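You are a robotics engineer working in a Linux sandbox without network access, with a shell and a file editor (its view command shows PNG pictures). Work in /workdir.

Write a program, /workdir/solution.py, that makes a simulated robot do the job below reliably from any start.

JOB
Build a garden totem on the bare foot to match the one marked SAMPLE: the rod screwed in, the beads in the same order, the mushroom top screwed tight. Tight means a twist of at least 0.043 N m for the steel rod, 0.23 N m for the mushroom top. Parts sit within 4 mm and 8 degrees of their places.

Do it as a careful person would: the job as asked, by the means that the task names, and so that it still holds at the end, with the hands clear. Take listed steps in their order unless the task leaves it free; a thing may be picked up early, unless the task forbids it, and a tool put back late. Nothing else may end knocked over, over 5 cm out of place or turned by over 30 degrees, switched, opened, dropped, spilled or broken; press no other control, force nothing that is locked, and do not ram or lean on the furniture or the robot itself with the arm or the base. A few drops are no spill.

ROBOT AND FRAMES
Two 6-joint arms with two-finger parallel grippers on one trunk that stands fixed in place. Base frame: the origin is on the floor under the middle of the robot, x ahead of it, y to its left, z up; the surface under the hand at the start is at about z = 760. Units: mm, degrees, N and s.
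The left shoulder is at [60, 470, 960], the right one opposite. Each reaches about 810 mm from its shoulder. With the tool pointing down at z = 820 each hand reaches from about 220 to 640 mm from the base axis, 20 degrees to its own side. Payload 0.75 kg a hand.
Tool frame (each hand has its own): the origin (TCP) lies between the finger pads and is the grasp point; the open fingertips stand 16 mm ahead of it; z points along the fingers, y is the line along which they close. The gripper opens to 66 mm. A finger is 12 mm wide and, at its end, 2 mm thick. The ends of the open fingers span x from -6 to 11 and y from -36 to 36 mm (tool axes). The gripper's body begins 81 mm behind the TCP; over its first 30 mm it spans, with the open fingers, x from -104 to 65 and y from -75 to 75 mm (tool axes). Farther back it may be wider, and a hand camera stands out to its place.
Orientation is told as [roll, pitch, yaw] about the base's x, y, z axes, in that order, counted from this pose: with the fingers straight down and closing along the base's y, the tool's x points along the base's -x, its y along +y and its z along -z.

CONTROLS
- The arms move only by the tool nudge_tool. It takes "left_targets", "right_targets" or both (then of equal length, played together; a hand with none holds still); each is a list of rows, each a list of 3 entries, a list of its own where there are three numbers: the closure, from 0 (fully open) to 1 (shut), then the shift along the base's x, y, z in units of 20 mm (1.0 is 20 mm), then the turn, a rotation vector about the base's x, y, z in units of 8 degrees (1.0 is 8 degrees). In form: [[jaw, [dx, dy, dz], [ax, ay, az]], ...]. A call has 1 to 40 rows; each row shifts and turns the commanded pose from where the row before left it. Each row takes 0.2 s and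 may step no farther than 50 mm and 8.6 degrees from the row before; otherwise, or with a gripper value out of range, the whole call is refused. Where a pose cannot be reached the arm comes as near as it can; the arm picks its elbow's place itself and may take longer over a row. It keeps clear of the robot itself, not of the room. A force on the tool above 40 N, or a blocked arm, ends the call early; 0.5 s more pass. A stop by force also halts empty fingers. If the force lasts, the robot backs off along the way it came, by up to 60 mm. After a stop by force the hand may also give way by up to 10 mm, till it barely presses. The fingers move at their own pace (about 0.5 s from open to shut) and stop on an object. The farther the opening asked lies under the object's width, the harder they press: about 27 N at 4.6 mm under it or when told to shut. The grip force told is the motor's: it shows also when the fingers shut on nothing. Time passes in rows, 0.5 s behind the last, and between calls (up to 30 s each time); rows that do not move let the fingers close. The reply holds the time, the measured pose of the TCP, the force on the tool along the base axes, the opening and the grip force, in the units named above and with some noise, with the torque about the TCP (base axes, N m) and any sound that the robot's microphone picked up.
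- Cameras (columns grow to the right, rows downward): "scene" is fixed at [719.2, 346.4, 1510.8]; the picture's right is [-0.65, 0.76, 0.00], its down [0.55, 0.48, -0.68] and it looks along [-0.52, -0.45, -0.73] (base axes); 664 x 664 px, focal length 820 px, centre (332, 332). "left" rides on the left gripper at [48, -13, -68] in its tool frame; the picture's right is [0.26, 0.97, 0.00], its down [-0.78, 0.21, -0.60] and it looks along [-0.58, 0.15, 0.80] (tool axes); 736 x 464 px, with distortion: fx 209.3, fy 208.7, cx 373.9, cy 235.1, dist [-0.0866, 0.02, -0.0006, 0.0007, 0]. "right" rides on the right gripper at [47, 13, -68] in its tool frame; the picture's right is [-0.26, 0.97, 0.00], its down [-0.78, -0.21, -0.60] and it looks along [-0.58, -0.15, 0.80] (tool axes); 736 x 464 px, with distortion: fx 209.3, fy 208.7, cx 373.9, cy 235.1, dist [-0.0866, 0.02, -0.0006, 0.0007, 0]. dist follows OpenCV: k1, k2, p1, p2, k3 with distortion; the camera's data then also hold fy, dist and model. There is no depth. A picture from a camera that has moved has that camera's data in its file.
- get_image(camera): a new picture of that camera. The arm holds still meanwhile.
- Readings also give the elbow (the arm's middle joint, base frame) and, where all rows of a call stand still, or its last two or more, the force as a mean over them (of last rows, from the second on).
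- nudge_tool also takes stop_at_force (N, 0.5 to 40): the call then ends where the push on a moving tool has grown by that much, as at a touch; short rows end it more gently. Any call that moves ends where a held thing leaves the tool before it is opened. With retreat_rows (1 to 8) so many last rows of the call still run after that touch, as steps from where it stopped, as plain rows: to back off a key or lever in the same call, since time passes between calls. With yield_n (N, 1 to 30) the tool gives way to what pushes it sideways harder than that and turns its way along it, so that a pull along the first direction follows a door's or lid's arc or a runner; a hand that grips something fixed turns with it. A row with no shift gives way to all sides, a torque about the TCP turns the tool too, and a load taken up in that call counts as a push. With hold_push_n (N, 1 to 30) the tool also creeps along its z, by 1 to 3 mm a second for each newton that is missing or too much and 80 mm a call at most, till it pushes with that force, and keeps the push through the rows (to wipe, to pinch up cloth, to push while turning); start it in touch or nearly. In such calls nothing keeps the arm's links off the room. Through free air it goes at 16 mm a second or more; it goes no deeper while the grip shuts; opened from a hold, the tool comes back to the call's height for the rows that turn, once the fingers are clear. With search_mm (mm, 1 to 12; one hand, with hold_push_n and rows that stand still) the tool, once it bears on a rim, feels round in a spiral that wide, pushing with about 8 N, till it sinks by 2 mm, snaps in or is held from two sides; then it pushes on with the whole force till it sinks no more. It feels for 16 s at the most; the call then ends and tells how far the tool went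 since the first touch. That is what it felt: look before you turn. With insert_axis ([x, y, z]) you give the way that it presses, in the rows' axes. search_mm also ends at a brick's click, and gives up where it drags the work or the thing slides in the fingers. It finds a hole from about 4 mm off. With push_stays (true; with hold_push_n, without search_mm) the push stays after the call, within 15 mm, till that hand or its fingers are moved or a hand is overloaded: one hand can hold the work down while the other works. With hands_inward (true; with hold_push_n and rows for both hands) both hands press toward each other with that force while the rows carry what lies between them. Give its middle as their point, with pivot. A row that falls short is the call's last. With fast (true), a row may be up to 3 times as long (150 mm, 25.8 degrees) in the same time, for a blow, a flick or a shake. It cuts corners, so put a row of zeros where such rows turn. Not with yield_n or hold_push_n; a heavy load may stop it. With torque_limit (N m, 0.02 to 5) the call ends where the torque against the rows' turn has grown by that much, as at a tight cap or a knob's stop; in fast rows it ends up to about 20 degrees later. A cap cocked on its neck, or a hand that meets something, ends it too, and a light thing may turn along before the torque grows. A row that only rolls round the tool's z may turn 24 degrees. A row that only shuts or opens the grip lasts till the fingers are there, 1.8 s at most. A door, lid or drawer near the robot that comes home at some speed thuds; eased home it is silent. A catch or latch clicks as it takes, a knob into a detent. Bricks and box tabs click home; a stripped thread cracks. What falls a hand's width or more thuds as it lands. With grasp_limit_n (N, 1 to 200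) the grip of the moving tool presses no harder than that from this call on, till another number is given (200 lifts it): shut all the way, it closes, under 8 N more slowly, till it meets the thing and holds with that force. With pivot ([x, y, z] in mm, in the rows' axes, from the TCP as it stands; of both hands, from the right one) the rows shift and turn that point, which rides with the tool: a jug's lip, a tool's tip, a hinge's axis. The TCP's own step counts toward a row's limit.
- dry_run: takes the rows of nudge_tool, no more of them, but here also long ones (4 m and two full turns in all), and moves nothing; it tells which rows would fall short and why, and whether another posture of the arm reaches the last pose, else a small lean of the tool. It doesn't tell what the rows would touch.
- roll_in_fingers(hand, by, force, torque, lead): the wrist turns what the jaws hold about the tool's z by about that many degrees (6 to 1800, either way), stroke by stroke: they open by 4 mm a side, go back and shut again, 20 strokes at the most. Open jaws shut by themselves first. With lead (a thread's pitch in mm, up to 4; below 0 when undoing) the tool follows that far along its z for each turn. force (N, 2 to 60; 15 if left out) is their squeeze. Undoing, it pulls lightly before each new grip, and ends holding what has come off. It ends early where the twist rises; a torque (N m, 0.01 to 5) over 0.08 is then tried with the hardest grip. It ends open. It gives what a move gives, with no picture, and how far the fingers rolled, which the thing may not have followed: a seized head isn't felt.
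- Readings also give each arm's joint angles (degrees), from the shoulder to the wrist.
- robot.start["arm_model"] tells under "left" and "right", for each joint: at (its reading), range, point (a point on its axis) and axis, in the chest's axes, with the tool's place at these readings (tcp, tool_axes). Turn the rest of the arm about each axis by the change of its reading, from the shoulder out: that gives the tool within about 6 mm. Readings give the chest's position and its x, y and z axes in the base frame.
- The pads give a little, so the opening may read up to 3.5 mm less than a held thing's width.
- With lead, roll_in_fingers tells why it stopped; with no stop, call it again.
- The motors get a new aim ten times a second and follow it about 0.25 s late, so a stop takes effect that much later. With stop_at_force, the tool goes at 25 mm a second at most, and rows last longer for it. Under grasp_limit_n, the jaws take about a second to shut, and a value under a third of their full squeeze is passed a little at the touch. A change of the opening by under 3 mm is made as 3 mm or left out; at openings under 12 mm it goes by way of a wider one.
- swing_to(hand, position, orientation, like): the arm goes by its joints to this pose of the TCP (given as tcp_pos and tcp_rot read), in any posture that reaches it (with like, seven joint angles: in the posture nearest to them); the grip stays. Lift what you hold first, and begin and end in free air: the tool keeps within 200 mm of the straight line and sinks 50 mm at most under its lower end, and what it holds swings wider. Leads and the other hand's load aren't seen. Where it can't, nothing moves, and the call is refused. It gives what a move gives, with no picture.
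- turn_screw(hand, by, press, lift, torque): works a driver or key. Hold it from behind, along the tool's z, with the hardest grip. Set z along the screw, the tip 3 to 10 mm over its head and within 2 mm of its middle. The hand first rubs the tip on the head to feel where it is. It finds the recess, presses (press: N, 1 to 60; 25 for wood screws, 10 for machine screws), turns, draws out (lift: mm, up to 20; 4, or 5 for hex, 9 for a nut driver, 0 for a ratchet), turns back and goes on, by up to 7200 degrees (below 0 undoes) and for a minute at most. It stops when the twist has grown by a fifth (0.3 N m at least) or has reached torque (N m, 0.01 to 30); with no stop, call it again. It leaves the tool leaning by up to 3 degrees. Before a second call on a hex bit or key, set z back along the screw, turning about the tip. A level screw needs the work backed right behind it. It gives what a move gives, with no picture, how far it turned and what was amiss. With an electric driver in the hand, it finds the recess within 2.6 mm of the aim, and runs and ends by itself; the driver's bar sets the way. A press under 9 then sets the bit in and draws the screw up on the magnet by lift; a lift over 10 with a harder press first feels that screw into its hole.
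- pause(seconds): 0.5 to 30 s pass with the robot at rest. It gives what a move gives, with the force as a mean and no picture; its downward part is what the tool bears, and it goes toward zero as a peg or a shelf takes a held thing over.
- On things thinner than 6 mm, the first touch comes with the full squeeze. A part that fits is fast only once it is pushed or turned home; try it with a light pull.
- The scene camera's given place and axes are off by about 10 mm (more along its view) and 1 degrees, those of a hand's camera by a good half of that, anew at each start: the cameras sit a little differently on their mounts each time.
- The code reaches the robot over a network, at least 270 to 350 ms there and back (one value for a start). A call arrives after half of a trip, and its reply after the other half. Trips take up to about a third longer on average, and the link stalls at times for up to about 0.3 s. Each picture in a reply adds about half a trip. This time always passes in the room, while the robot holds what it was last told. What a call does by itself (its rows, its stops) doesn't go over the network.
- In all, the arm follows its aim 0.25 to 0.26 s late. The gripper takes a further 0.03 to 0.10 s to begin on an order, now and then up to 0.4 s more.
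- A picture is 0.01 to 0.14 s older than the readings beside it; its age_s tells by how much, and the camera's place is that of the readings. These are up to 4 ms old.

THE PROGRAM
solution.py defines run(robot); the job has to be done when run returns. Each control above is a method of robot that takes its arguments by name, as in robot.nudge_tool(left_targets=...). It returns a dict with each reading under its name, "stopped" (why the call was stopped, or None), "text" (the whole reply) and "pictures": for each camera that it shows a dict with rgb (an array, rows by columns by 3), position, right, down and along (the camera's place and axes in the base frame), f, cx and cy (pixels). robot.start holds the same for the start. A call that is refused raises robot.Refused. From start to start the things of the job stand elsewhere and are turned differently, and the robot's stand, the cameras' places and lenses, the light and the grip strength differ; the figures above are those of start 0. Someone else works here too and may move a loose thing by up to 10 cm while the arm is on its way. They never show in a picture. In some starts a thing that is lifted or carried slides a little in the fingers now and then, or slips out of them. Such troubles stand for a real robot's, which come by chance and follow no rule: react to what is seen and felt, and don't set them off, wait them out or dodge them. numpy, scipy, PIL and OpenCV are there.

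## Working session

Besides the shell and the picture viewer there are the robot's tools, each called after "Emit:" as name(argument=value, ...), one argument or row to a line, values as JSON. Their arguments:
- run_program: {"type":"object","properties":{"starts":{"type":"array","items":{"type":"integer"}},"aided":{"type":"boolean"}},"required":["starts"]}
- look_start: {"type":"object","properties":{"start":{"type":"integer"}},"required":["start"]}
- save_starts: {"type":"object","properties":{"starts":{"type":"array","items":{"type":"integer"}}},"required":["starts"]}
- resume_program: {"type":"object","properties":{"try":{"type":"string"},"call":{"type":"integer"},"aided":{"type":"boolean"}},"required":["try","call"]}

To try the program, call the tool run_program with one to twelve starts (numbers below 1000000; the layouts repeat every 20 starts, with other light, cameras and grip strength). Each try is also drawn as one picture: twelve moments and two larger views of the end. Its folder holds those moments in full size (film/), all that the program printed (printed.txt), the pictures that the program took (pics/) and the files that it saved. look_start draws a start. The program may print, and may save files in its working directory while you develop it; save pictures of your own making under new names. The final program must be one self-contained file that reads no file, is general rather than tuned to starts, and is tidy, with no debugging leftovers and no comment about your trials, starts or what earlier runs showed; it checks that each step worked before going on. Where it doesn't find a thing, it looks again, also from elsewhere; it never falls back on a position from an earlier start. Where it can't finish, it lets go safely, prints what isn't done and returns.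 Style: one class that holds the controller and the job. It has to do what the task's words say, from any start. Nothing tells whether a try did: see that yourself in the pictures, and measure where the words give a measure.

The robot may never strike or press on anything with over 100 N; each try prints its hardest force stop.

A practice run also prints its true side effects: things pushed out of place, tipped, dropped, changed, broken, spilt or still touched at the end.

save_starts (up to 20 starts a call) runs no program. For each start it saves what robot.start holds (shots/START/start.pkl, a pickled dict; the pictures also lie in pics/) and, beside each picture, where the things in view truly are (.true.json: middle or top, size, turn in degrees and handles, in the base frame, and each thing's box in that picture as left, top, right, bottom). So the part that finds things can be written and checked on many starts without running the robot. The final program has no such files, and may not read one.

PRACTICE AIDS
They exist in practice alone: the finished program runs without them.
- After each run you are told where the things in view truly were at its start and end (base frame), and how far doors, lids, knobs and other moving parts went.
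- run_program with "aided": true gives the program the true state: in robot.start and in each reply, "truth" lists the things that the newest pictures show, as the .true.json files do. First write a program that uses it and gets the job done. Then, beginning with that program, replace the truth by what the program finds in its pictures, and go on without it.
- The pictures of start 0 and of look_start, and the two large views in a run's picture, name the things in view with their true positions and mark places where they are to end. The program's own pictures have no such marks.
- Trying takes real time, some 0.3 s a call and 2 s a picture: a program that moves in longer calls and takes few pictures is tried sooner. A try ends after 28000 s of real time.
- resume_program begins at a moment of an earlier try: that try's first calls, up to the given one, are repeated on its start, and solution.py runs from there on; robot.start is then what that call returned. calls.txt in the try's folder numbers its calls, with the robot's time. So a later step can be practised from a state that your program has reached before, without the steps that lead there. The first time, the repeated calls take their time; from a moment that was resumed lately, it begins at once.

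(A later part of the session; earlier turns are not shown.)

```bash
cd /workdir/src; cat a_head.py b_cam.py
```

```text
"""Builds the garden totem: the rod screwed in, the beads as on the sample, the top screwed tight.

Lengths are in mm and angles in radians. Things are placed in the board's frame: its origin lies on
the board under the middle of the foot's cleats, z points up and the sample stands toward -y.
"""
import itertools
from types import SimpleNamespace as Record

import cv2
import numpy as np
from scipy.spatial import ConvexHull
from scipy.spatial.transform import Rotation

DEG = np.pi / 180
X, Y, Z = np.eye(3)
FLAT = X + Y

# The arms: two links and a wrist whose three axes meet.
SHOULDER = {"left": np.array([60.0, 470, 960]), "right": np.array([60.0, -470, 960])}
UPPER_ARM, ELBOW_BEND, FOREARM, HAND, LONGEST_SPAN = 305.9, 11.25 * DEG, 300.0, 200.0, 595.0
JOINT_MIN = np.array([-110, -60, 31, -160, 14, -168]) * DEG
JOINT_MAX = np.array([110, 68.5, 150, 160, 120, 168]) * DEG
JOINT_JERK = np.array([0.08, 0.1, 0.15, 0.18, 0.18, 0.2]) * DEG  # scatter of a stop, by friction
DOWN = np.diag([-1.0, 1.0, -1.0])
FULL_OPENING, FULL_GRIP = 66.0, 200.0
GRIP_POINT = np.array([2.0, 0, 7])  # where the pads hold best, in the tool's frame
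TURNING_POINT = GRIP_POINT * Z
BACKWARD = -Z - 0.1 * X  # in the tool's frame, toward the upper end of a held part

# The board and what is fixed on it.
BOARD_LEVEL, BOARD_THICKNESS = 770.0, 10.0
BOARD_MIN, BOARD_MAX = np.array([-140.0, -235]), np.array([80.0, 235])
HOLDER, SAMPLE = np.array([-10.0, -85, 0]), np.array([32.0, -185, 0])
FOOT_HEIGHT, SAMPLE_HEIGHT = 30.0, 192.0
ROD_LENGTH, ROD_LEAD_IN, ROD_THREAD = 144.0, 3.0, 7.0
TOP_LEAD_IN, TOP_THREAD = 7.0, 5.0
ROD_TIP = FOOT_HEIGHT + ROD_LENGTH - ROD_LEAD_IN - ROD_THREAD
PITCH = 1.25
TOP_TWIST = 0.23  # N m

# Colours of upward faces against the grey of the foot, and the shade on upright faces.
PAINT = {"paper": (1.13, 0.99, 0.79), "wood": (1.13, 0.91, 0.65), "label": (1.3, 1.32, 1.35),
         "stone": (1, 1, 1), "brown": (0.85, 0.66, 0.54), "hole": (0.35, 0.35, 0.35), None: (1, 1, 1)}
SHADE = np.array([0.58, 0.54, 0.46])
TONE_SPREAD = np.array([0.35, 0.2, 0.08])


# Geometry

def unit(v):
    return v / np.maximum(np.linalg.norm(v, axis=-1, keepdims=True), 1e-9)


def turn(vector):
    return Rotation.from_rotvec(vector).as_matrix()


def turn_vector(matrix):
    return Rotation.from_matrix(matrix).as_rotvec()


def about_y(angle):
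    c, s = np.cos(angle), np.sin(angle)
    return np.array([[c, 0, s], [0, 1, 0], [-s, 0, c]])


def about_z(angle):
    c, s = np.cos(angle), np.sin(angle)
    return np.array([[c, -s, 0], [s, c, 0], [0, 0, 1]])


def heading(v):
    return np.arctan2(v[..., 1], v[..., 0])


def wrap(angle):
    return (angle + np.pi) % (2 * np.pi) - np.pi


def tilt_to(axis):
    """The shortest turn that takes z onto the axis."""
    way = heading(axis)
    return about_z(way) @ about_y(np.arccos(np.clip(axis[2], -1, 1))) @ about_z(-way)


def leaning(azimuth, lean):
    """Tool axes with the fingers down, leaning toward the azimuth, the camera's side underneath."""
    return about_z(azimuth) @ about_y(-lean) @ DOWN


def circle(count):
    angle = np.arange(count) * 2 * np.pi / count
    return np.stack([np.cos(angle), np.sin(angle), 0 * angle], 1)


def box(xs, ys, zs):
    return np.array(list(itertools.product(xs, ys, zs)), float)


def lathe(profile, count=36):
    """Corners of a turned shape whose profile is given as (radius, height) pairs."""
    widen = 2 / (1 + np.cos(np.pi / count))
    return np.concatenate([circle(count) * radius * widen + Z * z for radius, z in profile])


def posed(points, pose):
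    return pose.place + points @ pose.axes.T


def upright_at(place):
    return Record(place=place, axes=np.eye(3))


def tilt_between(a, b):
    return np.arccos(np.clip(a @ b, -1, 1))


def over_board(points, margin=0.0):
    return ((points[..., :2] > BOARD_MIN - margin) & (points[..., :2] < BOARD_MAX + margin)).all(-1)


# Kinematics

def forward(hand, q):
    """Tool position, tool axes and Jacobian in the base frame."""
    waist = about_z(q[0])
    forearm = waist @ about_y(q[1] + q[2])
    rolled = forearm @ about_z(q[3])
    axes = rolled @ about_y(q[4]) @ about_z(q[5])
    elbow = SHOULDER[hand] + UPPER_ARM * (waist @ about_y(q[1] + ELBOW_BEND))[:, 2]
    wrist = elbow + FOREARM * forearm[:, 2]
    tcp = wrist + HAND * axes[:, 2]
    hinges = np.array([Z, waist[:, 1], waist[:, 1], forearm[:, 2], rolled[:, 1], axes[:, 2]])
    levers = tcp - np.array([SHOULDER[hand], SHOULDER[hand], elbow, wrist, wrist, wrist])
    return tcp, axes, np.c_[np.cross(hinges, levers), hinges].T


def inverse(hand, tcp, axes):
    """Joint angles with the elbow up; out of reach, the arm is stretched toward the pose."""
    wrist = tcp - HAND * axes[:, 2] - SHOULDER[hand]
    out, span = np.hypot(*wrist[:2]), np.linalg.norm(wrist)
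    cosine = (UPPER_ARM ** 2 + span ** 2 - FOREARM ** 2) / (2 * UPPER_ARM * span)
    upper = np.arctan2(out, wrist[2]) - np.arccos(np.clip(cosine, -1, 1))
    fore = np.arctan2(out - UPPER_ARM * np.sin(upper), wrist[2] - UPPER_ARM * np.cos(upper))
    rest = (about_z(heading(wrist)) @ about_y(fore)).T @ axes
    return np.array([heading(wrist), upper - ELBOW_BEND, fore - upper + ELBOW_BEND, heading(rest[:, 2]),
                     np.arccos(np.clip(rest[2, 2], -1, 1)), np.arctan2(rest[2, 1], -rest[2, 0])])


def true_pose(hand, model, q):
    """The tool's pose in the board's frame. The model holds six joint offsets and the board's place and turn."""
    tcp, axes, _ = forward(hand, q + model[:6])
    board = about_z(model[9])
    return Record(place=(tcp - model[6:9]) @ board, axes=board.T @ axes)


def joints_for(arm, place, axes):
    board = about_z(arm.model[9])
    return inverse(arm.hand, arm.model[6:9] + board @ place, board @ axes) - arm.model[:6]


def in_range(q, slack=0.0):
    return bool(((q > JOINT_MIN - slack) & (q < JOINT_MAX + slack)).all())


def shoulder_of(arm):
    return (SHOULDER[arm.hand] - arm.model[6:9]) @ about_z(arm.model[9])


def within_reach(arm, place, axes):
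    """The place, drawn level toward the shoulder as far as the arm's length asks."""
    wrist = place - HAND * axes[:, 2] - shoulder_of(arm)
    excess = np.hypot(*wrist[:2]) - np.sqrt(max(LONGEST_SPAN ** 2 - wrist[2] ** 2, 0))
    return place - unit(wrist * FLAT) * max(excess, 0)


def dead_band(q):
    """How far each joint's command lies from its angle at rest: the middle (sag) and half the width."""
    fore = FOREARM * np.sin(q[1] + q[2])
    out = UPPER_ARM * np.sin(q[1] + ELBOW_BEND) + fore
    return (np.array([0, -0.00256 * out, -0.0015 * fore, 0, -0.1, 0]) * DEG,
            np.array([0.14, 0.1 + 0.00157 * out, 0.45, 0.15, 0.2, 0.2]) * DEG)


def fewest_joints(jacobian, miss):
    """The joint step that takes out a miss best, given that each joint that moves stops a little off."""
    choices = []
    for used in itertools.product((0, 1), repeat=6):
        columns = jacobian * used
        step = np.linalg.solve(columns.T @ columns + 30 * np.eye(6), columns.T @ miss)
        step = np.sign(step) * used * np.maximum(np.abs(step), 1.5 * JOINT_JERK)
        choices.append((((miss - jacobian @ step) ** 2).sum() + ((columns * JOINT_JERK) ** 2).sum(), step))
    return min(choices, key=lambda choice: choice[0])[1]


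def read_pose(reply, hand):
    axes = Rotation.from_euler("xyz", reply[hand + "_tcp_rot"], degrees=True).as_matrix() @ DOWN
    return np.array(reply[hand + "_tcp_pos"], float), axes


def read_joints(reply, hand):
    """The six joint angles, sharpened by the finer reading of the tool's pose."""
    side = -1 if hand == "left" else 1
    q = np.radians(reply[hand + "_joint angles"])[[0, 1, 3, 4, 5, 6]] * [side, 1, 1, side, 1, side]
    tcp, axes = read_pose(reply, hand)
    place, frame, jacobian = forward(hand, q)
    weighted = jacobian.T * np.repeat([1 / 150 ** 2, 1], 3)
    miss = np.r_[tcp - place, turn_vector(axes @ frame.T)]
    return q + np.linalg.solve(weighted @ jacobian + np.eye(6), weighted @ miss)


# Cameras and edges

def make_view(picture):
    left, _, right = np.linalg.svd(np.array([picture[k] for k in ("right", "down", "along")], float).T)
    return Record(eye=np.array(picture["position"], float), axes=left @ right,
                  focal=np.array([picture["f"], picture.get("fy", picture["f"])]),
                  middle=np.array([picture["cx"], picture["cy"]]) - 0.5,
                  dist=np.array(picture.get("dist", [0] * 5), float),
                  rgb=picture["rgb"].astype(np.float32))


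def placed(view, eye, axes):
    return Record(**{**vars(view), "eye": eye, "axes": axes})


def shifted(view, step):
    return placed(view, view.eye + step[:3], turn(step[3:6]) @ view.axes)


def relative(view, origin, axes):
    """The same view, told in the frame that has this origin and these axes."""
    return placed(view, (view.eye - origin) @ axes, axes.T @ view.axes)


def lens(view, points):
    """Pixels of points given in the camera's own axes."""
    depth = np.maximum(points[..., 2], 1e-3)
    x, y = points[..., 0] / depth, points[..., 1] / depth
    k1, k2, p1, p2, k3 = view.dist
    r = np.minimum(x * x + y * y, 25.0)
    gain = 1 + r * (k1 + r * (k2 + r * k3))
    bent = [x * gain + 2 * p1 * x * y + p2 * (r + 2 * x * x), y * gain + p1 * (r + 2 * y * y) + 2 * p2 * x * y]
    return np.stack(bent, -1) * view.focal + view.middle


def project(view, points):
    return lens(view, (points - view.eye) @ view.axes)


def rays(view, pixels):
    way = np.c_[(pixels - view.middle) / view.focal, np.ones(len(pixels))]
    for _ in range(8):
        r = (way[:, :2] ** 2).sum(1, keepdims=True)
        way[:, :2] -= (lens(view, way) - pixels) / view.focal / (1 + r * (3 * view.dist[0] + 5 * view.dist[1] * r))
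    return unit(way @ view.axes.T)


def in_picture(view, pixels, border=3):
    return ((pixels > border) & (pixels < np.array(view.rgb.shape[1::-1]) - 1 - border)).all(-1)


def pick_up_colours(image, pixels):
    flat = pixels.reshape(len(pixels), -1, 2).astype(np.float32)
    found = cv2.remap(image, flat, None, cv2.INTER_LINEAR, borderMode=cv2.BORDER_REPLICATE)
    return found.reshape(pixels.shape[:-1] + image.shape[2:])


def covered_by(view, corners):
    """The pixels that a convex body with these corners takes up."""
    mask = np.zeros(view.rgb.shape[:2], np.uint8)
    corners = corners[(corners - view.eye) @ view.axes[:, 2] > 10]
    if len(corners):
        cv2.fillConvexPoly(mask, cv2.convexHull(project(view, corners).clip(-2000, 2000).astype(np.int32)), 1)
    return mask > 0


def tone(colour):
    """Brightness, redness against blue and greenness, all as logarithms."""
    red, green, blue = np.moveaxis(np.log(np.maximum(colour, 0) + 0.08), -1, 0)
    return np.stack([(red + green + blue) / 3, red - blue, green - (red + blue) / 2], -1)


def alike(tone_a, tone_b, sharpness=0.5):
    return np.exp(-sharpness * (((tone_a - tone_b) / TONE_SPREAD) ** 2).sum(-1))


def solid(corners, paint=None, sunk=0.0, edged=True):
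    """A convex body. It shows through what lies less than `sunk` before it."""
    hull = ConvexHull(corners)
    face, k = np.nonzero(hull.neighbors > np.arange(len(hull.neighbors))[:, None])
    middle = corners.mean(0)
    return Record(ends=corners[np.stack([hull.simplices[face, (k + 1) % 3], hull.simplices[face, (k + 2) % 3]])],
                  sides=hull.equations[np.stack([face, hull.neighbors[face, k]])],
                  walls=np.unique(hull.equations.round(5), axis=0), paint=paint, sunk=sunk, edged=edged,
                  corners=corners, middle=middle, radius=np.linalg.norm(corners - middle, axis=1).max())


def cast(solids, eye, ways):
    """For each ray, the index of the first solid it meets (or -1) and how much that face looks up."""
    nearest, which, upward = np.full(len(ways), np.inf), np.full(len(ways), -1), np.ones(len(ways))
    for index, body in enumerate(solids):
        toward = body.middle - eye
        near = np.nonzero(toward @ toward - np.maximum(ways @ toward, 0) ** 2 < body.radius ** 2)[0]
        if not len(near):
            continue
        rate = ways[near] @ body.walls[:, :3].T
        depth = -(body.walls @ np.r_[eye, 1]) / np.where(np.abs(rate) < 1e-9, 1e-9, rate)
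        entering = np.where(rate < 0, depth, -np.inf)
        enter, leave = entering.max(1), np.where(rate >= 0, depth, np.inf).min(1)
        hit = (enter < leave) & (enter > 0) & (enter - body.sunk < nearest[near])
        nearest[near[hit]], which[near[hit]] = enter[hit] - body.sunk, index
        upward[near[hit]] = body.walls[entering.argmax(1)[hit], 2]
    return which, upward


def edges_at(view, points, outward, **more):
    """Those outline points that lie in the picture, with their pixels and outward normals there."""
    pixels = project(view, points)
    along = unit(project(view, points + 0.05 * np.cross(unit(points - view.eye), outward)) - pixels)
    normals = along[:, ::-1] * [1, -1]
    normals *= np.sign(((project(view, points + 0.05 * outward) - pixels) * normals).sum(1))[:, None]
    seen = in_picture(view, pixels) & ((points - view.eye) @ view.axes[:, 2] > 10)
    return subset(Record(points=points, pixels=pixels, normals=normals, **more), seen)


def subset(edges, keep):
    return Record(**{name: value[keep] for name, value in vars(edges).items()})


def outline(solids, view, gap=3.0):
    """Points, `gap` pixels apart, on the visible outlines, with the colours expected on both sides."""
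    points, outward, owner = [], [], []
    for index, body in enumerate(solids):
        facing = body.sides @ np.r_[view.eye, 1] > 0
        start, end = body.ends[:, (facing[0] != facing[1]) & body.edged]
        toward = (start + end) / 2 - view.eye
        across = np.cross(end - start, toward)
        size = np.linalg.norm(across, axis=1) / np.maximum((toward ** 2).sum(1), 900) * view.focal[0] / gap
        passed = np.r_[0, np.cumsum(size)]
        marks = np.arange(0.5, passed[-1])
        k = np.searchsorted(passed, marks) - 1
        points.append(start[k] + ((marks - passed[k]) / size[k])[:, None] * (end - start)[k])
        outward.append(unit(across[k]) * np.sign(((points[-1] - body.middle) * across[k]).sum(1))[:, None])
        owner += [index] * len(k)
    edges = edges_at(view, np.concatenate(points), np.concatenate(outward), owner=np.array(owner, int))
    (inner, inner_up), (outer, outer_up), (beyond, _) = (
        cast(solids, view.eye, rays(view, edges.pixels + step * edges.normals)) for step in (-0.8, 0.8, 2.5))
    paints = np.array([PAINT[body.paint] for body in solids] + [PAINT[None]], float)
    edges.inside, edges.outside = (paints[which] * (SHADE + (1 - SHADE) * np.clip(up, 0, 1)[:, None])
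                                   for which, up in ((inner, inner_up), (outer, outer_up)))
    edges.behind = outer
    return subset(edges, (inner == edges.owner) & (outer != inner) & (outer == beyond))


def cross_sections(image, edges, reach):
    """The picture across each edge point, in half pixels from `reach` + 2 inside to as far outside."""
    line = edges.pixels[:, None] + np.arange(-reach - 2, reach + 2.1, 0.5)[:, None] * edges.normals[:, None]
    along = edges.normals[:, None, ::-1] * [1, -1]
    return sum(pick_up_colours(image, line + k * along) for k in (-1, 0, 1)) / 3


def slopes(sections):
    return (sections[:, 4:] + 2 * sections[:, 3:-1] - 2 * sections[:, 1:-3] - sections[:, :-4]) / 4


def best_steps(slope, full, trust):
    """Offsets and weights of the four likeliest steps in each cross section."""
    before, here, after = slope[:, 1:-3], slope[:, 2:-2], slope[:, 3:-1]
    offsets = (np.arange(here.shape[1]) - (here.shape[1] - 1) / 2) / 2
    offsets = offsets + np.clip((before - after) / np.minimum(before + after - 2 * here, -1e-9), -1, 1) / 4
    weights = np.where((here >= before) & (here > after), np.clip(here / full, 0, 1) * trust, 0)
    order = np.argsort(-weights, 1)[:, :4]
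    return np.take_along_axis(offsets, order, 1), np.take_along_axis(weights, order, 1)


def fit_edges(edges, steps, pixels_for, state, prior, blurs):
    """Moves the state so that the edge points meet their steps; returns it, its covariance, the weights."""
    offsets, strengths = steps
    rows, probe = np.arange(len(offsets)), 1e-3 * np.sqrt(np.diag(prior))
    firmness = np.linalg.inv(prior)

    def offset_for(x):
        return ((pixels_for(x) - edges.pixels) * edges.normals).sum(1)

    def match(now, blur):
        misses = offsets - now[:, None]
        weights = strengths / (1 + (misses / blur) ** 2) ** 2
        best = weights.argmax(1)
        return misses[rows, best], weights[rows, best]

    for blur in blurs:
        now = offset_for(state)
        jacobian = np.stack([offset_for(state + step) - now for step in np.diag(probe)], 1) / probe
        miss, weight = match(now, blur)
        weighted = jacobian.T * weight / max(blur, 1.0) ** 2
        covariance = np.linalg.inv(weighted @ jacobian + firmness)
        state = state + covariance @ (weighted @ miss - firmness @ state)
    return state, covariance, match(offset_for(state), 1.0)[1]


FIT_STAGES = ((8, (4, 3, 2, 1.5)), (3, (1.2, 0.8, 0.6, 0.6)))  # reach and blurs, in pixels


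# The fingers

def finger_corners(opening, back=-22.0):
    """Both fingers in the tool's frame, from their tips to z = back."""
    share = (16 - back) / 38
    tip = box((-1.0, 8.8), (0.05, 1.95), (16,))
    root = tip + share * (box((-14.4, 16.6), (3.7, 18.4), (-22,)) - tip)
    finger = np.r_[tip, root] + Y * opening / 2
    return finger, finger * [1, -1, 1]


def find_mount(view, opening):
    """Corrects a view, told in the tool's frame, by where the dark fingers show in it."""
    fingers, light = [solid(corners) for corners in finger_corners(opening)], view.rgb.max(-1)
    shade = np.percentile(light[np.any([covered_by(view, body.corners) for body in fingers], 0)], 30)
    backdrop = np.clip((cv2.GaussianBlur(light, (0, 0), 1.0) / shade - 1.4) / 1.2, 0, 1).astype(np.float32)
    spread = np.repeat([6, 0.01], 3)

    def finger_edges(step):
        found = outline(fingers, shifted(view, step))
        return subset(found, (found.points[:, 2] > -20) & (found.behind < 0))

    def sharpened(state):
        for reach, blurs in FIT_STAGES:
            edges = finger_edges(state)
            behind = cross_sections(backdrop, edges, reach)
            trust = (1 - behind[:, :-8]) * (0.2 + 0.8 * behind[:, 8:])
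            steps = best_steps(slopes(cross_sections(light, edges, reach)), shade / 3, trust)
            state, _, weights = fit_edges(edges, steps, lambda x: project(shifted(view, x), edges.points), state,
                                          np.diag(spread ** 2), blurs)
        return weights.mean() - 0.002 * ((state / spread) ** 2).sum(), state

    some, shifts = subset(finger_edges(np.zeros(6)), slice(None, None, 4)), box(*[np.arange(-22.5, 23, 1.5)] * 3)
    pixels = project(view, some.points - shifts[:, None])
    inner, outer = (pick_up_colours(backdrop, pixels + step * some.normals) for step in (-3, 3))
    contrast, fits = (outer - inner).mean(1), []
    for _ in range(6):
        shift = shifts[contrast.argmax()]
        contrast[np.linalg.norm(shifts - shift, axis=1) < 4] = -1
        fits.append(sharpened(np.r_[shift, 0, 0, 0]))
    return shifted(view, max(fits, key=lambda fit: fit[0])[1])


# The board

def board_solids():
    """The foot's four solids first, then the board's wood, then the rest."""
    rounded = np.concatenate([corner + lathe([(2.4, 0), (2.4, 15.6), (1.7, 17.3), (0.6, 18)], 8)
                              for corner in box((-37.5, 37.5), (-37.5, 37.5), (0,))])
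    disc = lathe([(32, 18), (32, FOOT_HEIGHT - 0.2)])
    stack = lathe([(25, FOOT_HEIGHT), (26, 65), (25, 180), (12, SAMPLE_HEIGHT)], 16)
    solids = [solid(rounded, "stone"), solid(disc, "stone"),
              solid(lathe([(32, FOOT_HEIGHT - 0.2), (32, FOOT_HEIGHT)]), "stone", 0.5),
              solid(lathe([(4.35, 28.2), (4.35, 28.3)], 20), "hole", 5),
              solid(box(*zip(BOARD_MIN, BOARD_MAX), (-BOARD_THICKNESS, 0)), "wood"),
              solid(box((-400, 500), (-500, 500), (-20, -BOARD_THICKNESS)), "paper", edged=False),
              solid(box((-40.2, -15.9), (-228, -142.2), (0, 0.3)), "label"),
              solid(rounded + SAMPLE, "stone"), solid(disc + SAMPLE, "stone"), solid(stack + SAMPLE, edged=False),
              solid(box((-12.6, 12.6), (-12.6, 12.6), (0, 30)) + HOLDER, "brown")]
    for corner in box((-1, 1), (-1, 1), (1,)):
        solids += [solid(box((13.1, 51), (41, 51), (0, 6.2)) * corner, "brown"),
                   solid(box((41, 51), (13.1, 41), (0, 6.2)) * corner, "brown")]
    return solids


BOARD, FOOT_SOLIDS, WOOD, SAMPLE_STACK = board_solids(), 4, 4, 9
ROD_SOCKETS = [BOARD[1].corners, BOARD[10].corners]


def measure_white(view):
    """The colour of the foot's grey in this picture, judged by the board's wood; None if little shows."""
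    pixels = box(range(4, view.rgb.shape[1], 8), range(4, view.rgb.shape[0], 8), (0,))[:, :2]
    colours = pick_up_colours(view.rgb, pixels)[cast(BOARD, view.eye, rays(view, pixels))[0] == WOOD]
    red, green, blue = colours.T
    wood = colours[(red > 90) & (red > 1.2 * blue) & (red < 1.6 * green)]
    return np.median(wood, 0) / PAINT["wood"] if len(wood) > 40 else None


def board_edges(view, solids, gap=3.0, contrast=0.08):
    edges = outline(solids, view, gap)
    known = np.array([body.paint is not None for body in solids] + [False])[edges.behind]
    return subset(edges, known & (np.abs(edges.inside - edges.outside).max(1) > contrast))


def guess_board_poses(view, count=4):
    """Likely places and turns of the board, for a view told in the base frame."""
    cell, reach = 4.0, 32
    xs, ys = np.arange(60, 900, cell), np.arange(-600, 600, cell)
    ground = box(xs, ys, (BOARD_LEVEL + 10,)).reshape(len(xs), len(ys), 3)
    pixels = project(view, ground)
    colours = pick_up_colours(cv2.GaussianBlur(view.rgb, (0, 0), 0.8), pixels)
    seen = in_picture(view, pixels) & (colours.max(-1) > 60)
    redness = np.where(seen, tone(colours / 170)[..., 1], np.median(tone(colours[seen] / 170)[:, 1]))
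    patch = box(*[np.arange(-reach, reach + 1) * cell] * 2, (0,))
    ring = (np.linalg.norm(patch, axis=1) < 75).reshape(2 * reach + 1, -1)
    scores = []
    for yaw in np.arange(0, 90, 7.5) * DEG:
        paints = cast(BOARD[:WOOD + 1] + BOARD[-8:], 2000 * Z, unit(patch @ about_z(yaw) - 2000 * Z))[0]
        stone = (paints < FOOT_SOLIDS).reshape(ring.shape)
        pattern = (stone[ring].mean() - stone) * ring
        scores.append(cv2.filter2D(np.clip(redness, *np.percentile(redness[seen], [2, 80])), -1, pattern))
    best, yaws, guesses = np.max(scores, 0), np.argmax(scores, 0) * 7.5 * DEG, []
    for _ in range(count):
        spot = np.unravel_index(best.argmax(), best.shape)
        guesses += [np.r_[ground[spot][:2], BOARD_LEVEL, wrap(yaws[spot] + k * np.pi / 2)] for k in range(4)]
        best[np.linalg.norm(ground - ground[spot], axis=-1) < 60] = -np.inf
    return guesses


def search_board(view, rounds=6):
    """A rough correction of a view that may be some degrees off, by random trials, and its merit."""
    edges = board_edges(view, BOARD, 4, 0.2)
    if len(edges.points) < 30:
        return np.zeros(6), 0.0
    inside, outside = tone(edges.inside), tone(edges.outside)
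    tones = tone(cv2.GaussianBlur(view.rgb, (0, 0), 1.5) / view.white).astype(np.float32)
    chance, spread = np.random.default_rng(0), np.repeat([8, 0.06], 3)
    trials = chance.normal(size=(200 * rounds, 6)) * spread
    for _ in range(rounds):
        pixels = lens(view, (edges.points - view.eye - trials[:, None, :3]) @ (turn(trials[:, 3:]) @ view.axes))
        inner, outer = (pick_up_colours(tones, pixels + step * edges.normals) for step in (-3, 3))
        agreement = (alike(inner, inside, 0.25) * alike(outer, outside, 0.25)
                     - alike(inner, outside, 0.25) * alike(outer, inside, 0.25))
        merit = agreement.mean(1) - 0.002 * ((trials / spread) ** 2).sum(1)
        best = trials[np.argsort(-merit)[:25]]
        scatter = np.cov(best.T) * 0.4 + np.diag((spread * 0.05) ** 2)
        trials = np.r_[best, best[chance.integers(0, 12, 300)] + chance.multivariate_normal(np.zeros(6), scatter, 300)]
    return best[0], merit.max()


def fit_board(view, solids, step, prior):
    """Fits the view's correction (six numbers) and the loose foot's shift and turn in its cleats (three)."""
    state, covariance, weights = np.r_[step, 0, 0, 0], prior, np.zeros(0)

    def pixels_for(x):
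        on_foot = (edges.owner < FOOT_SOLIDS)[:, None]
        return project(shifted(view, x), np.where(on_foot, edges.points @ about_z(-x[8]) + x[6:] * FLAT, edges.points))

    for reach, blurs in FIT_STAGES:
        edges = board_edges(shifted(view, state), solids)
        if len(edges.points) < 10:
            break
        edges.pixels = pixels_for(state)
        sections = cross_sections(view.rgb, edges, reach) / view.white
        change = edges.outside - edges.inside
        change = unit(change - 0.7 * change.mean(1, keepdims=True))
        change -= 0.5 * change.mean(1, keepdims=True)
        tones = tone(sections)
        trust = (alike(tones[:, :-8], tone(edges.inside)[:, None], 0.25)
                 * alike(tones[:, 8:], tone(edges.outside)[:, None], 0.25))
        steps = best_steps(slopes((sections * change[:, None]).sum(-1)), 0.03, trust)
        state, covariance, weights = fit_edges(edges, steps, pixels_for, state, prior, blurs)
        weights = weights[np.median(sections.max(-1), 1) > 0.35]
    return state, covariance, weights.sum() / (len(weights) + 40)
```

```bash
cd /workdir/src; cat c_parts.py
```

```text
# The loose parts

def describe_part(name, colour, bodies, patches, petals=0):
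    """A part about its middle, z along its hole. Patches are its holes or its stem's end, as (radius, z)."""
    corners = np.concatenate(bodies)
    corners = corners[ConvexHull(corners).vertices]
    radius, _, half = corners.max(0)
    return Record(name=name, colour=colour, petals=petals, patches=patches, painted=corners, corners=corners,
                  radius=radius, height=2 * half, solids=[solid(body) for body in bodies],
                  bulk=lathe([(radius, -half), (radius, half)], 12), grip_level=0.0, turning_level=0.0,
                  least_lean=-np.pi, entry=ROD_TIP, hover=20.0, capture=3.0, thread=0.0, steadiness=10.0)


def describe_bead(colour, profile, petals=0, petal_offset=0.0):
    """`profile` gives the upper half of the turned shape, or of each petal."""
    half = profile[-1][1]
    profile = profile + [(r, -z) for r, z in profile]
    bodies = [lathe(profile)]
    if petals:
        bodies = [lathe(profile, 16) + spot * petal_offset for spot in circle(petals)]
        bodies.append(lathe([(petal_offset, -half), (petal_offset, half)], 16))
    holes = [(BORE, half - COUNTERSINK), (BORE, COUNTERSINK - half)]
    bead = describe_part(colour + " bead", colour, bodies, holes, petals)
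    bead.solids += [solid(lathe([(r, z), (r, z * 1.001)], 24), "hole", 3 * COUNTERSINK) for r, z in holes]
    return bead


def describe_top(dome):
    top = describe_part("mushroom top", "red", [lathe(dome)], [(STEM, -dome[-1][1])])
    stem = lathe([top.patches[0], (STEM, dome[0][1])])
    top.corners = np.r_[top.corners, stem]
    top.solids.append(solid(stem, "label"))
    top.grip_level = top.turning_level = dome[1][1] - 1
    top.capture, top.thread, top.steadiness = 1.6, TOP_THREAD, 30.0
    return top


def describe_rod():
    end = ROD_LENGTH / 2
    rod = describe_part("steel rod", None, [lathe([(3.3, -end), (4, 0.7 - end), (4, end - 0.7), (3.3, end)], 16)], [])
    rod.grip_level, rod.turning_level, rod.least_lean = 48 - end, end - 22, 29 * DEG
    rod.entry, rod.hover, rod.capture, rod.thread = FOOT_HEIGHT, 90.0, 3.2, ROD_THREAD
    return rod


def arc(width, height, level=0.0, steps=6):
    """A quarter of an ellipse, as a profile."""
    return [(width * np.cos(a), level + height * np.sin(a)) for a in np.linspace(0, np.pi / 2, steps + 1)]


SEEN, CLEARLY_SEEN = 0.2, 0.42  # shares of a part's outline
BORE, COUNTERSINK, STEM = 4.65, 1.3, 12.0
BEADS = [describe_bead("blue", [(24.8, 11), (21, 15)]),
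         describe_bead("yellow", [(8.1, 5), (6.5, 6.8), (2.6, 7.5)], 8, 19.3),
         describe_bead("green", [(r, min(z, 18)) for r, z in arc(20.6, 20.8, steps=10)[:9]]),
         describe_bead("pink", [(10.2, 5.6), (9, 7), (6, 7.5)], 6, 15.2),
         describe_bead("purple", [(17, 9), (12.6, 13)])]
TOP, ROD = describe_top([(24.9, -5.2)] + arc(24.9, 20.3, -0.8, 10)), describe_rod()
PARTS = {part.name: part for part in BEADS + [TOP, ROD]}
IN_HOLDER = upright_at(HOLDER + Z * ROD_LENGTH / 2)

# For each colour: its range of hues, the least chroma and brightness, and a looser test that holds in shade too.
COLOURS = {"blue": ((160, 220), 0.15, -1.5, (-4.5, -10, 0)), "yellow": ((17, 42), 0.35, -1.5, (0, 0, 7)),
           "green": ((55, 130), 0.2, -1.5, (0, 0, 8)), "pink": ((-82, -39), 0.12, -0.4, (0, 0, -12)),
           "purple": ((-138, -85), 0.17, -1.5, (0, 0, -13)), "red": ((-37, -17), 0.45, -1.5, (0, 0, -9))}


def sort_colours(view):
    """Adds to the view, for each colour, where it surely shows and where it may."""
    tones = tone(cv2.GaussianBlur(view.rgb, (0, 0), 0.8) / view.white)
    flat = tones[..., 1:] * [0.5 ** 0.5, (2 / 3) ** 0.5]
    hue, chroma = heading(flat) / DEG, np.linalg.norm(flat, axis=-1)
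    view.light = np.exp(tones[..., 0]).astype(np.float32)
    view.surely = {name: ((hue - low) % 360 < high - low) & (chroma > least) & (tones[..., 0] > darkest)
                   for name, ((low, high), least, darkest, _) in COLOURS.items()}
    free = ~np.any(list(view.surely.values()), 0)
    view.maybe = {name: view.surely[name] | (free & (tones @ tests[3] > 1)) for name, tests in COLOURS.items()}


def grown(mask, pixels):
    return cv2.distanceTransform((~mask).astype(np.uint8), cv2.DIST_L2, 3) <= pixels


def blobs_of(view, colour, allowed, count=8):
    """For the largest patches of a colour, the rays round what surely and what maybe belongs to them."""
    def tidy(mask):
        return cv2.morphologyEx((mask & allowed).astype(np.uint8), cv2.MORPH_OPEN, np.ones((3, 3))) > 0

    def rays_round(mask):
        return rays(view, cv2.convexHull(cv2.findNonZero(mask.astype(np.uint8)))[:, 0].astype(float))

    surely, maybe = tidy(view.surely[colour]), tidy(view.maybe[colour])
    labels = cv2.connectedComponents(grown(surely, 3).astype(np.uint8))[1] * surely
    areas = np.bincount(labels[surely], minlength=1)
    return [(rays_round(labels == k), rays_round(maybe & grown(labels == k, 0.6 * areas[k] ** 0.5)))
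            for k in np.argsort(-areas)[:count] if areas[k] > 50]


def middle_ray(ways):
    frame = tilt_to(unit(ways.mean(0)))
    return unit(frame @ ((ways @ frame).min(0) + (ways @ frame).max(0)))


def spread_of_axes(part, tilts):
    """Axes for a part tilted by each of these angles every way, and turned two ways if it has petals."""
    spins = (0, np.pi / part.petals) if part.petals else (0,)
    return np.array([tilt_to(np.sin(tilt) * way + np.cos(tilt) * Z) @ about_z(spin) for tilt in tilts
                     for way in circle(1 + int(np.sin(tilt) * (11 if part.petals else 20))) for spin in spins])


def match_blob(view, part, blob, guesses):
    """Moves each guessed pose till the part's outline spans the blob, sharpens the best few and picks one."""
    frame, sides = tilt_to(middle_ray(blob[0])), circle(24)
    extents = np.stack([(ways @ frame / (ways @ frame[:, 2:]) @ sides.T).max(0) for ways in blob])
    normals = (sides - extents[0][:, None] * Z) @ frame.T
    pixel = np.linalg.norm(guesses.place - view.eye, axis=1)[:, None, None] / view.focal[0]
    state, firmness = np.zeros_like(guesses.spread), guesses.spread ** -2
    for blur in (8, 4, 2, 1.5, 1, 1):
        places, axes = guesses.place + state[:, :3], turn(state[:, 3:]) @ guesses.axes
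        levers = part.painted @ axes.transpose(0, 2, 1)
        points = (levers + places[:, None] - view.eye) @ frame
        spans = sides @ (points / points[..., 2:]).transpose(0, 2, 1)
        levers = np.take_along_axis(levers, spans.argmax(2)[..., None], 1)
        misses = (extents - spans.max(2)[:, None]) * view.focal[0]
        weights = 1 / (blur ** 2 + misses ** 2)
        jacobian = np.concatenate([np.broadcast_to(normals, levers.shape), np.cross(levers, normals)], -1) / pixel
        across = jacobian.transpose(0, 2, 1)
        pull = across @ (weights * misses).sum(1)[..., None] - (firmness * state)[..., None]
        state += np.linalg.solve(across * weights.sum(1)[:, None] @ jacobian + firmness[:, None] * np.eye(6), pull)[..., 0]
    costs = (guesses.rarity + np.log1p(misses ** 2).sum((1, 2)) / 2 + 2 * np.log1p(firmness * state ** 2 / 2).sum(1)
             - 15 * patch_merit(view, part, places, axes))
    guesses.state, fits = state, []
    while len(fits) < 5 and costs.min() < np.inf:
        k = costs.argmin()
        fits.append((fit_part(view, part, subset(guesses, k)), costs[k]))
        costs[(axes[..., 2] @ axes[k, :, 2] > np.cos(15 * DEG)) & (np.linalg.norm(places - places[k], axis=1) < 5)
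              & (guesses.rarity >= guesses.rarity[k])] = np.inf
    return max(fits, key=lambda fit: fit[0].quality - 0.006 * fit[1])[0]


def patch_merit(view, part, places, axes):
    """For each pose, how clearly a hole or the stem shows where it should."""
    light = view.light * view.maybe[part.colour] if part is TOP else view.light
    merit = np.zeros(len(places))
    for radius, z in part.patches:
        patch, ring = (pick_up_colours(light, project(view, places[:, None] + points @ axes.transpose(0, 2, 1)))
                       for points in (circle(8) * radius * 0.5 + Z * z, circle(12) * radius * 1.7 + Z * z))
        facing = np.sign(z) * (unit(view.eye - places - axes[..., 2] * z) * axes[..., 2]).sum(1)
        clarity = 1 - (patch.mean(1) + 0.1) / (np.median(ring, 1) + 0.1)
        merit += np.clip(facing * 4 - 0.6, 0, 1) * (np.clip(clarity * 2.5, 0, 1) - 0.3)
    return merit


def fit_part(view, part, guess):
    """Sharpens a matched pose by the part's edges; its quality is the share of them that shows."""
    def pose_for(x):
        return guess.place + x[:3], turn(x[3:]) @ guess.axes

    def pixels_for(x):
        return project(relative(view, *pose_for(x)), edges.points)

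    paint = cv2.GaussianBlur(view.maybe[part.colour].astype(np.float32), (0, 0), 1.0)
    kinds = np.array([body.paint or "" for body in part.solids])
    state, gap = guess.state, np.clip(250 / np.linalg.norm(guess.place - view.eye), 1.5, 3)
    for reach, blurs in ((5, (2.5, 1.5, 1)), (3, (1, 0.7, 0.7))):
        edges = outline(part.solids, relative(view, *pose_for(state)), gap)
        edges = subset(edges, (edges.behind < 0) | (kinds[edges.owner] != ""))
        if len(edges.points) < 10:
            return Record(place=guess.place, axes=guess.axes, quality=0.0)
        kind = kinds[edges.owner][:, None]
        sections, painted = cross_sections(view.rgb, edges, reach) / view.white, cross_sections(paint, edges, reach)
        darker = np.clip(slopes(sections.max(-1)) * 20, 0, 1)[:, 2:-2]
        trust = np.select([kind == "", kind == "hole"], [painted[:, :-8] * (1 - painted[:, 8:]), darker],
                          1 - painted[:, :-8])
        steps = best_steps(np.linalg.norm(slopes(sections), axis=-1), 0.08, trust)
        state, _, weights = fit_edges(edges, steps, pixels_for, state, np.diag(guess.spread ** 2), blurs)
    place, axes = pose_for(state)
    return Record(place=place, axes=axes, quality=weights.mean())


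def resting_guesses(view, part, way, known):
    """Ways in which the part may lie on the board or the table, with its middle on this ray."""
    axes = spread_of_axes(part, np.arange(0, 181 if part is TOP else 91, 18) * DEG)
    heights = -(part.corners @ axes[:, 2].T).min(0)
    axes, levels = np.r_[axes, axes], np.repeat([0, -BOARD_THICKNESS], len(axes))
    places = view.eye + way * ((levels + np.tile(heights, 2) - view.eye[2]) / way[2])[:, None]
    upright, at_edge = axes[:, 2, 2] > 0.999, over_board(places, part.radius) & ~over_board(places, -5)
    spread = np.where(upright[:, None], [30, 30, 0.7, 0.01, 0.01, 0.5], [30, 30, 3, 0.15, 0.15, 0.5])
    rarity = ~upright * (part.steadiness - 5 * at_edge + 30 * (part is TOP) * (axes[:, 2, 2] > 0.7))
    if known and part is TOP:
        rarity -= 15 * (axes[..., 2] @ known.axes[:, 2] > 0.97) * (np.linalg.norm(places - known.place, axis=1) < 12)
    guesses = Record(place=places, axes=axes, spread=spread, rarity=rarity)
    return subset(guesses, np.where(levels == 0, over_board(places, 10), ~over_board(places, -10)))


def find_resting(view, part, known):
    """The best fitting pose of a part that lies loose in view, or None."""
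    found = []
    for blob in blobs_of(view, part.colour, ~covered_by(view, BOARD[SAMPLE_STACK].corners)):
        way = middle_ray(blob[0])
        distance = (10 - view.eye[2]) / min(way[2], -0.05)
        size = np.linalg.norm(blob[0] - way, axis=1).max() * distance / part.radius
        whole = in_picture(view, project(view, view.eye + 100 * blob[0])).all()
        if whole and 0.6 < size < 1.7 and over_board(view.eye + way * distance, 220):
            found.append(match_blob(view, part, blob, resting_guesses(view, part, way, known)))
    return max(found, key=lambda fit: fit.quality, default=None)


def find_near(view, part, expected, play):
    """The pose of a part that should be about where it is expected, give or take its play."""
    axes = spread_of_axes(part, np.arange(0, 55, 18) * DEG)
    kept = axes[:, 2, 2] > 0.999
    guesses = Record(place=np.tile(expected.place, (len(axes), 1)), axes=expected.axes @ axes,
                     spread=np.where(kept[:, None], np.r_[play, 0.04, 0.04, 0.3], np.r_[2.5 * play, 0.15, 0.15, 0.3]),
                     rarity=~kept * 1.5 * part.steadiness, state=np.zeros((len(axes), 6)))
    best = fit_part(view, part, subset(guesses, 0))
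    for blob in blobs_of(view, part.colour, grown(covered_by(view, posed(part.bulk, expected)), 25), 1):
        other = match_blob(view, part, blob, guesses)
        best = other if other.quality > best.quality + 0.05 else best
    return best


def colour_share(view, part, pose):
    """How much of a part's outline, were it in this pose, is filled with its colour."""
    inside = covered_by(view, posed(part.painted, pose))
    return (inside & view.maybe[part.colour]).sum() / max(inside.sum(), 200)


def read_order(view, foot):
    """The beads on the foot at this place, from the bottom up; None if the view doesn't show them all."""
    front = (circle(48)[np.arange(-4, 5)] * 0.9 + np.linspace(-0.3, 0.4, 8)[:, None, None] * Z).reshape(-1, 3)
    front = front @ about_z(-heading(view.eye - foot))
    paints = {colour: mask.astype(np.float32) for colour, mask in view.surely.items()}

    def shares(order):
        tops = FOOT_HEIGHT + np.cumsum([bead.height for bead in order])
        bands = [foot + Z * (top - bead.height / 2) + front * (FLAT * bead.radius + Z * bead.height)
                 for bead, top in zip(order, tops)]
        return [pick_up_colours(paints[bead.colour], project(view, band)).mean() for bead, band in zip(order, bands)]

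    order = max(itertools.permutations(BEADS), key=lambda order: sum(shares(order)))
    return list(order) if min(shares(order)) > 0.4 else None


def fit_rod(view, expected, pivot, spread, hiding=()):
    """Fits the shiny rod by its edges; it may have shifted, and turned about the pivot, by about `spread`."""
    def pose_for(x):
        turned = turn(x[..., 3:])
        return pivot + x[..., :3] + turned @ (expected.place - pivot), turned @ expected.axes

    def edges_for(x):
        place, axes = pose_for(x)
        solids = ROD.solids + [solid((corners - place) @ axes, edged=False) for corners in hiding]
        return outline(solids, relative(view, place, axes), 2.0)

    edges, chance = edges_for(np.zeros(6)), np.random.default_rng(0)
    unseen = Record(place=expected.place, axes=expected.axes, quality=0.0)
    if len(edges.points) < 20:
        return unseen
    soft = cv2.GaussianBlur(view.rgb, (0, 0), 1.0) / view.white.astype(np.float32)
    weights = np.where(np.abs(edges.points[:, 2]) > ROD_LENGTH / 2 - 1, 2.0, 1.0)
    trials = chance.normal(size=(600, 6)) * spread
    for _ in range(5):
        places, axes = pose_for(trials)
        pixels = project(view, places[:, None] + edges.points @ axes.transpose(0, 2, 1))
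        inner, outer = (pick_up_colours(soft, pixels + step * edges.normals) for step in (-1.5, 1.5))
        merit = (np.clip(np.linalg.norm(outer - inner, axis=-1) / 0.2, 0, 1) @ weights / weights.sum()
                 - 0.005 * ((trials / spread) ** 2).sum(1))
        best = trials[np.argsort(-merit)[:20]]
        trials = np.r_[best, best[chance.integers(0, 10, 300)] + chance.normal(size=(300, 6)) * best.std(0) / 2]
    state, edges = best[0], edges_for(best[0])
    if len(edges.points) < 20:
        return unseen
    steps = best_steps(np.linalg.norm(slopes(cross_sections(view.rgb, edges, 3) / view.white), axis=-1), 0.12, 1)
    state, _, weights = fit_edges(edges, steps, lambda x: project(relative(view, *pose_for(x)), edges.points),
                                  state, np.diag(spread ** 2), (1, 0.7, 0.7))
    place, axes = pose_for(state)
    return Record(place=place, axes=axes, quality=weights.sum() / (len(weights) + 10))


def find_standing(view, part, expected, play):
    """The pose of a part that stands about where it is expected, or None."""
    if part is ROD:
        pose = fit_rod(view, expected, expected.place * FLAT, np.r_[play, 0.02, 0.02, 0.001], view.carried + ROD_SOCKETS)
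    else:
        pose = find_near(view, part, expected, play)
    return pose if pose.quality > (CLEARLY_SEEN if part is ROD else SEEN) else None


def find_loose(view, part, known):
    """The pose of a part that isn't on the totem yet, or None; less has to show where it is known to be."""
    if part is ROD:
        return find_standing(view, ROD, IN_HOLDER, np.full(3, 0.5)) and IN_HOLDER
    pose = find_resting(view, part, known)
    shift = np.linalg.norm(pose.place - known.place) if pose and known else np.inf
    return pose if pose and pose.quality > CLEARLY_SEEN - np.interp(shift, (3, 9), (0.1, 0)) else None


def find_held(view, part, held):
    """How a bead or the top sits in the fingers, for a view in the tool's frame; `held` unless clearly otherwise."""
    seen = find_near(view, part, held, np.array([2, 1, 2.0]))
    shift = np.linalg.norm(lower_end(part, seen) - lower_end(part, held))
    tilt = tilt_between(axis_near(part, seen, held.axes[:, 2]), held.axes[:, 2])
    return seen if seen.quality > SEEN and (tilt > 6 * DEG or shift > 2.5) else held
```

```bash
cd /workdir/src; cat d_room.py
```

```text
# Room for the arm

MAP_CELL, MAP_HALF = 2.0, 500.0
EASE_OF_MARGIN = {22: 1.1, 14: 1.05, 8: 0.9, 4: 0.6, 2: 0.1, 0: -1.0, -2: -2.0}


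def height_maps(bodies):
    """The height of the table and of what is on it, with everything widened by each of the margins."""
    heights = np.full((int(2 * MAP_HALF / MAP_CELL) + 1,) * 2, -BOARD_THICKNESS, np.float32)
    fixed = [body.corners for body in BOARD if body.paint != "paper"]
    for corners in sorted(fixed + bodies, key=lambda corners: corners[:, 2].max()):
        cv2.fillConvexPoly(heights, cv2.convexHull(cells_of(corners)), float(corners[:, 2].max()))
    return {margin: cv2.morphologyEx(heights, cv2.MORPH_DILATE if margin > 0 else cv2.MORPH_ERODE, disc_of(abs(margin)))
            for margin in EASE_OF_MARGIN}


def disc_of(radius):
    return cv2.getStructuringElement(cv2.MORPH_ELLIPSE, (2 * int(radius / MAP_CELL) + 1,) * 2)


def cells_of(points):
    return np.round(np.clip(points[:, :2] + MAP_HALF, 0, 2 * MAP_HALF) / MAP_CELL).astype(np.int32)


def headroom(heights, points):
    """How far each point keeps above the map."""
    columns, rows = cells_of(points).T
    return points[:, 2] - heights[rows, columns]


def free_spots(maps, radius):
    """Two lists of spots on the board: those with room all round, and all that a part of this radius fits on."""
    spots = box(range(-110, 41, 30), range(-210, 211, 30), (0,))
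    free = [spot for spot in spots if headroom(maps[4], spot + circle(8) * radius).min() >= 0]
    return [spot for spot in free if np.linalg.norm(spot) > 100 and spot[1] > -100
            and headroom(maps[14], spot + circle(8) * 18).min() >= 0], free


def skin(sections, gap=9.0):
    """Points all over a body that is given by rectangular sections: z, the span in x and the span in y."""
    points = []
    for ends in zip(sections, sections[1:]):
        first, last = np.array([[[x0, y0, z], [x1, y1, z]] for z, x0, x1, y0, y1 in ends], float)
        size = np.maximum(first[1] - first[0], last[1] - last[0]) + np.abs(first[0] - last[0]) * Z
        shares = box(*[np.linspace(0, 1, 2 + int(length / gap)) for length in size])
        shares = shares[((shares == 0) | (shares == 1)).any(1)]
        low, high = first[:, None] + shares[:, 2:] * (last - first)[:, None]
        points.append(low + shares * (high - low))
    return np.concatenate(points)


FINGER = skin([(16, -2, 10, 0, 2), (-45, -26, 28, 5, 27), (-75, -20, 20, 5, 27)], 7)
GRIPPER_BODY = np.r_[skin([(-74, -20, 20, -75, 75), (-100, -26, 24, -75, 75)]),  # the fingers' rail
                     skin([(-69, 35, 60, -24, 24), (-82, 22, 65, -24, 24), (-95, 22, 60, -24, 24)]),  # the camera
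                     skin([(-87, -39, 33, -25, 25), (-100, -39, 33, -40, 40)]),  # the motor
                     skin([(-95, -104, -96, -25, 25), (-117, -114, -39, -25, 25)]),  # the housing beside it
                     skin([(-115, -39, 39, -39, 39), (-220, -39, 39, -39, 39)], 14)]  # the wrist


def gripper_points(opening):
    return np.r_[FINGER + Y * opening / 2, (FINGER + Y * opening / 2) * [1, -1, 1], GRIPPER_BODY]


def arm_points(arm, q, tool_points):
    """The given points on the tool, and points under the forearm, in the board's frame."""
    tool = true_pose(arm.hand, arm.model, q)
    forearm = about_z(q[0] - arm.model[9]) @ about_y(q[1] + q[2])
    underside = box((35,), (-35, -12, 12, 35), np.arange(0, -FOREARM, -20))
    return np.r_[posed(tool_points, tool), tool.place - HAND * tool.axes[:, 2] + underside @ forearm.T]


def ease_of(arm, maps, tool_points, places, axes):
    """How well the arm can pass these places with these tool axes: from 1 down, or None if it can't."""
    qs = [joints_for(arm, place, axes) for place in places]
    if not all(in_range(q) for q in qs):
        return None
    points = np.concatenate([arm_points(arm, q, tool_points) for q in qs])
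    limits = np.minimum(qs - JOINT_MIN, JOINT_MAX - qs).min() / (12 * DEG)
    strain, crowding = 0.3 * max(1 - limits, 0) + np.abs(qs)[:, [3, 5]].max(0) @ [0.2, 0.1], 10
    for margin, ease in EASE_OF_MARGIN.items():
        close = headroom(maps[margin], points) < 1.5
        if not close.any():
            return ease - strain - 0.2 * crowding / (crowding + 10)
        points, crowding = points[close], close.sum()
    return None


def line_between(arm, start, place, axes, step=25.0, swing=8 * DEG):
    """Joint angles along the straight way from a pose to another."""
    vector = turn_vector(axes @ start.axes.T)
    count = int(np.ceil(max(np.linalg.norm(place - start.place) / step, np.linalg.norm(vector) / swing, 1)))
    poses = [(start.place + share * (place - start.place), turn(share * vector) @ start.axes)
             for share in np.arange(1, count + 1) / count]
    return [joints_for(arm, within_reach(arm, *pose), pose[1]) for pose in poses]


def route_between(arm, maps, tool_points, start, place, axes):
    """Joint angles straight up, across at the lowest safe height, and straight down."""
    goal = Record(place=place, axes=axes)
    for height in np.arange(40, 400, 20):
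        up, down = (line_between(arm, end, end.place + Z * max(height - end.place[2], 0), end.axes)
                    for end in (start, goal))
        count = 2 + int((np.abs(down[-1] - up[-1]) / np.array([3.5, 3.5, 4, 6, 6, 7]) / DEG).max())
        across = np.linspace(up[-1], down[-1], count)
        if all(in_range(q, 4 * DEG) and headroom(maps[22], arm_points(arm, q, tool_points)).min() > 15 for q in across):
            return up + list(across[1:]) + down[-2::-1] + [joints_for(arm, place, axes)]
    raise RuntimeError("no free way for the " + arm.hand + " arm")


def axis_near(part, pose, way):
    """The part's axis; for a part that is alike at both ends, the end that points more this way."""
    axis = pose.axes[:, 2]
    return -axis if part is not TOP and axis @ way < 0 else axis


def upright_grip(part, held):
    """The tool's lean that holds a part upright, and the tool's axes that do so at azimuth zero."""
    up = axis_near(part, held, BACKWARD)
    lean = np.arctan2(-up[0], -up[2])
    return lean, tilt_to(leaning(0, lean) @ up).T @ leaning(0, lean)


def lower_end(part, held):
    return held.place - axis_near(part, held, BACKWARD) * part.height / 2


def opening_for(part):
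    return min(2 * part.radius + 20, FULL_OPENING)


def grasp_with(part, pose, axes, maps):
    """Where these tool axes take a part, with the fingertips just clear of the ground; None if they can't."""
    way = unit(Z - axes[:, 1] * axes[2, 1])
    place = pose.place + axis_near(part, pose, Z) * part.grip_level - axes @ GRIP_POINT
    tips = box((-1, 4, 9), np.linspace(2 * part.radius - 3, opening_for(part) + 4, 6) / 2, (16,))
    lack = 2.5 - headroom(maps[2], place + np.r_[tips, tips * [1, -1, 1]] @ axes.T).min()
    place = place + way * max(lack, 0) / way[2]
    return Record(place=place, axes=axes, way=way, pose=pose, lack=max(lack, 0)) if lack < 8 else None


def times_tried(grasp, earlier):
    return sum(old.arm is grasp.arm and np.linalg.norm(old.place - grasp.place) < 15
               and (old.axes * grasp.axes).sum() > 1 + 2 * np.cos(25 * DEG) for old in earlier)


def pinched(pose, tool):
    """How a part in this pose sits in the tool once the fingers have shut and squared it."""
    axes = tool.axes.T @ pose.axes
    return Record(place=(pose.place - tool.place) @ tool.axes * [1, 0, 1],
                  axes=turn(np.cross(axes[:, 2], axes[:, 2] * [1, 0, 1])) @ axes)


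def swung(held, angle):
    """The hold, turned between the pads by this angle."""
    return Record(place=GRIP_POINT + about_y(angle) @ (held.place - GRIP_POINT), axes=about_y(angle) @ held.axes)


def likely_holds(part, held):
    """The hold as it is thought to be, then ways in which it may be a little off."""
    if part is ROD:
        step = part.capture / np.linalg.norm(lower_end(part, held) - GRIP_POINT)
        return [swung(held, k * step) for k in (0, 0, 1, -1, 2, -2, 3, -3)]
    return [Record(place=held.place + way * part.capture, axes=held.axes) for way in (0, 0, X, -X, Y, -Y)]


def release_height(part, held, axes, seat):
    """How low a bead's middle can be led down the rod before the fingers or the palm meet something."""
    fingers = np.concatenate(finger_corners(2 * part.radius))
    lowest = min(((fingers - held.place) @ axes[2]).min(), -part.height / 2)
    return max(seat - part.height / 2 - lowest + 1.5, ROD_TIP + (74 + held.place[2]) / axes[2, 2])
```

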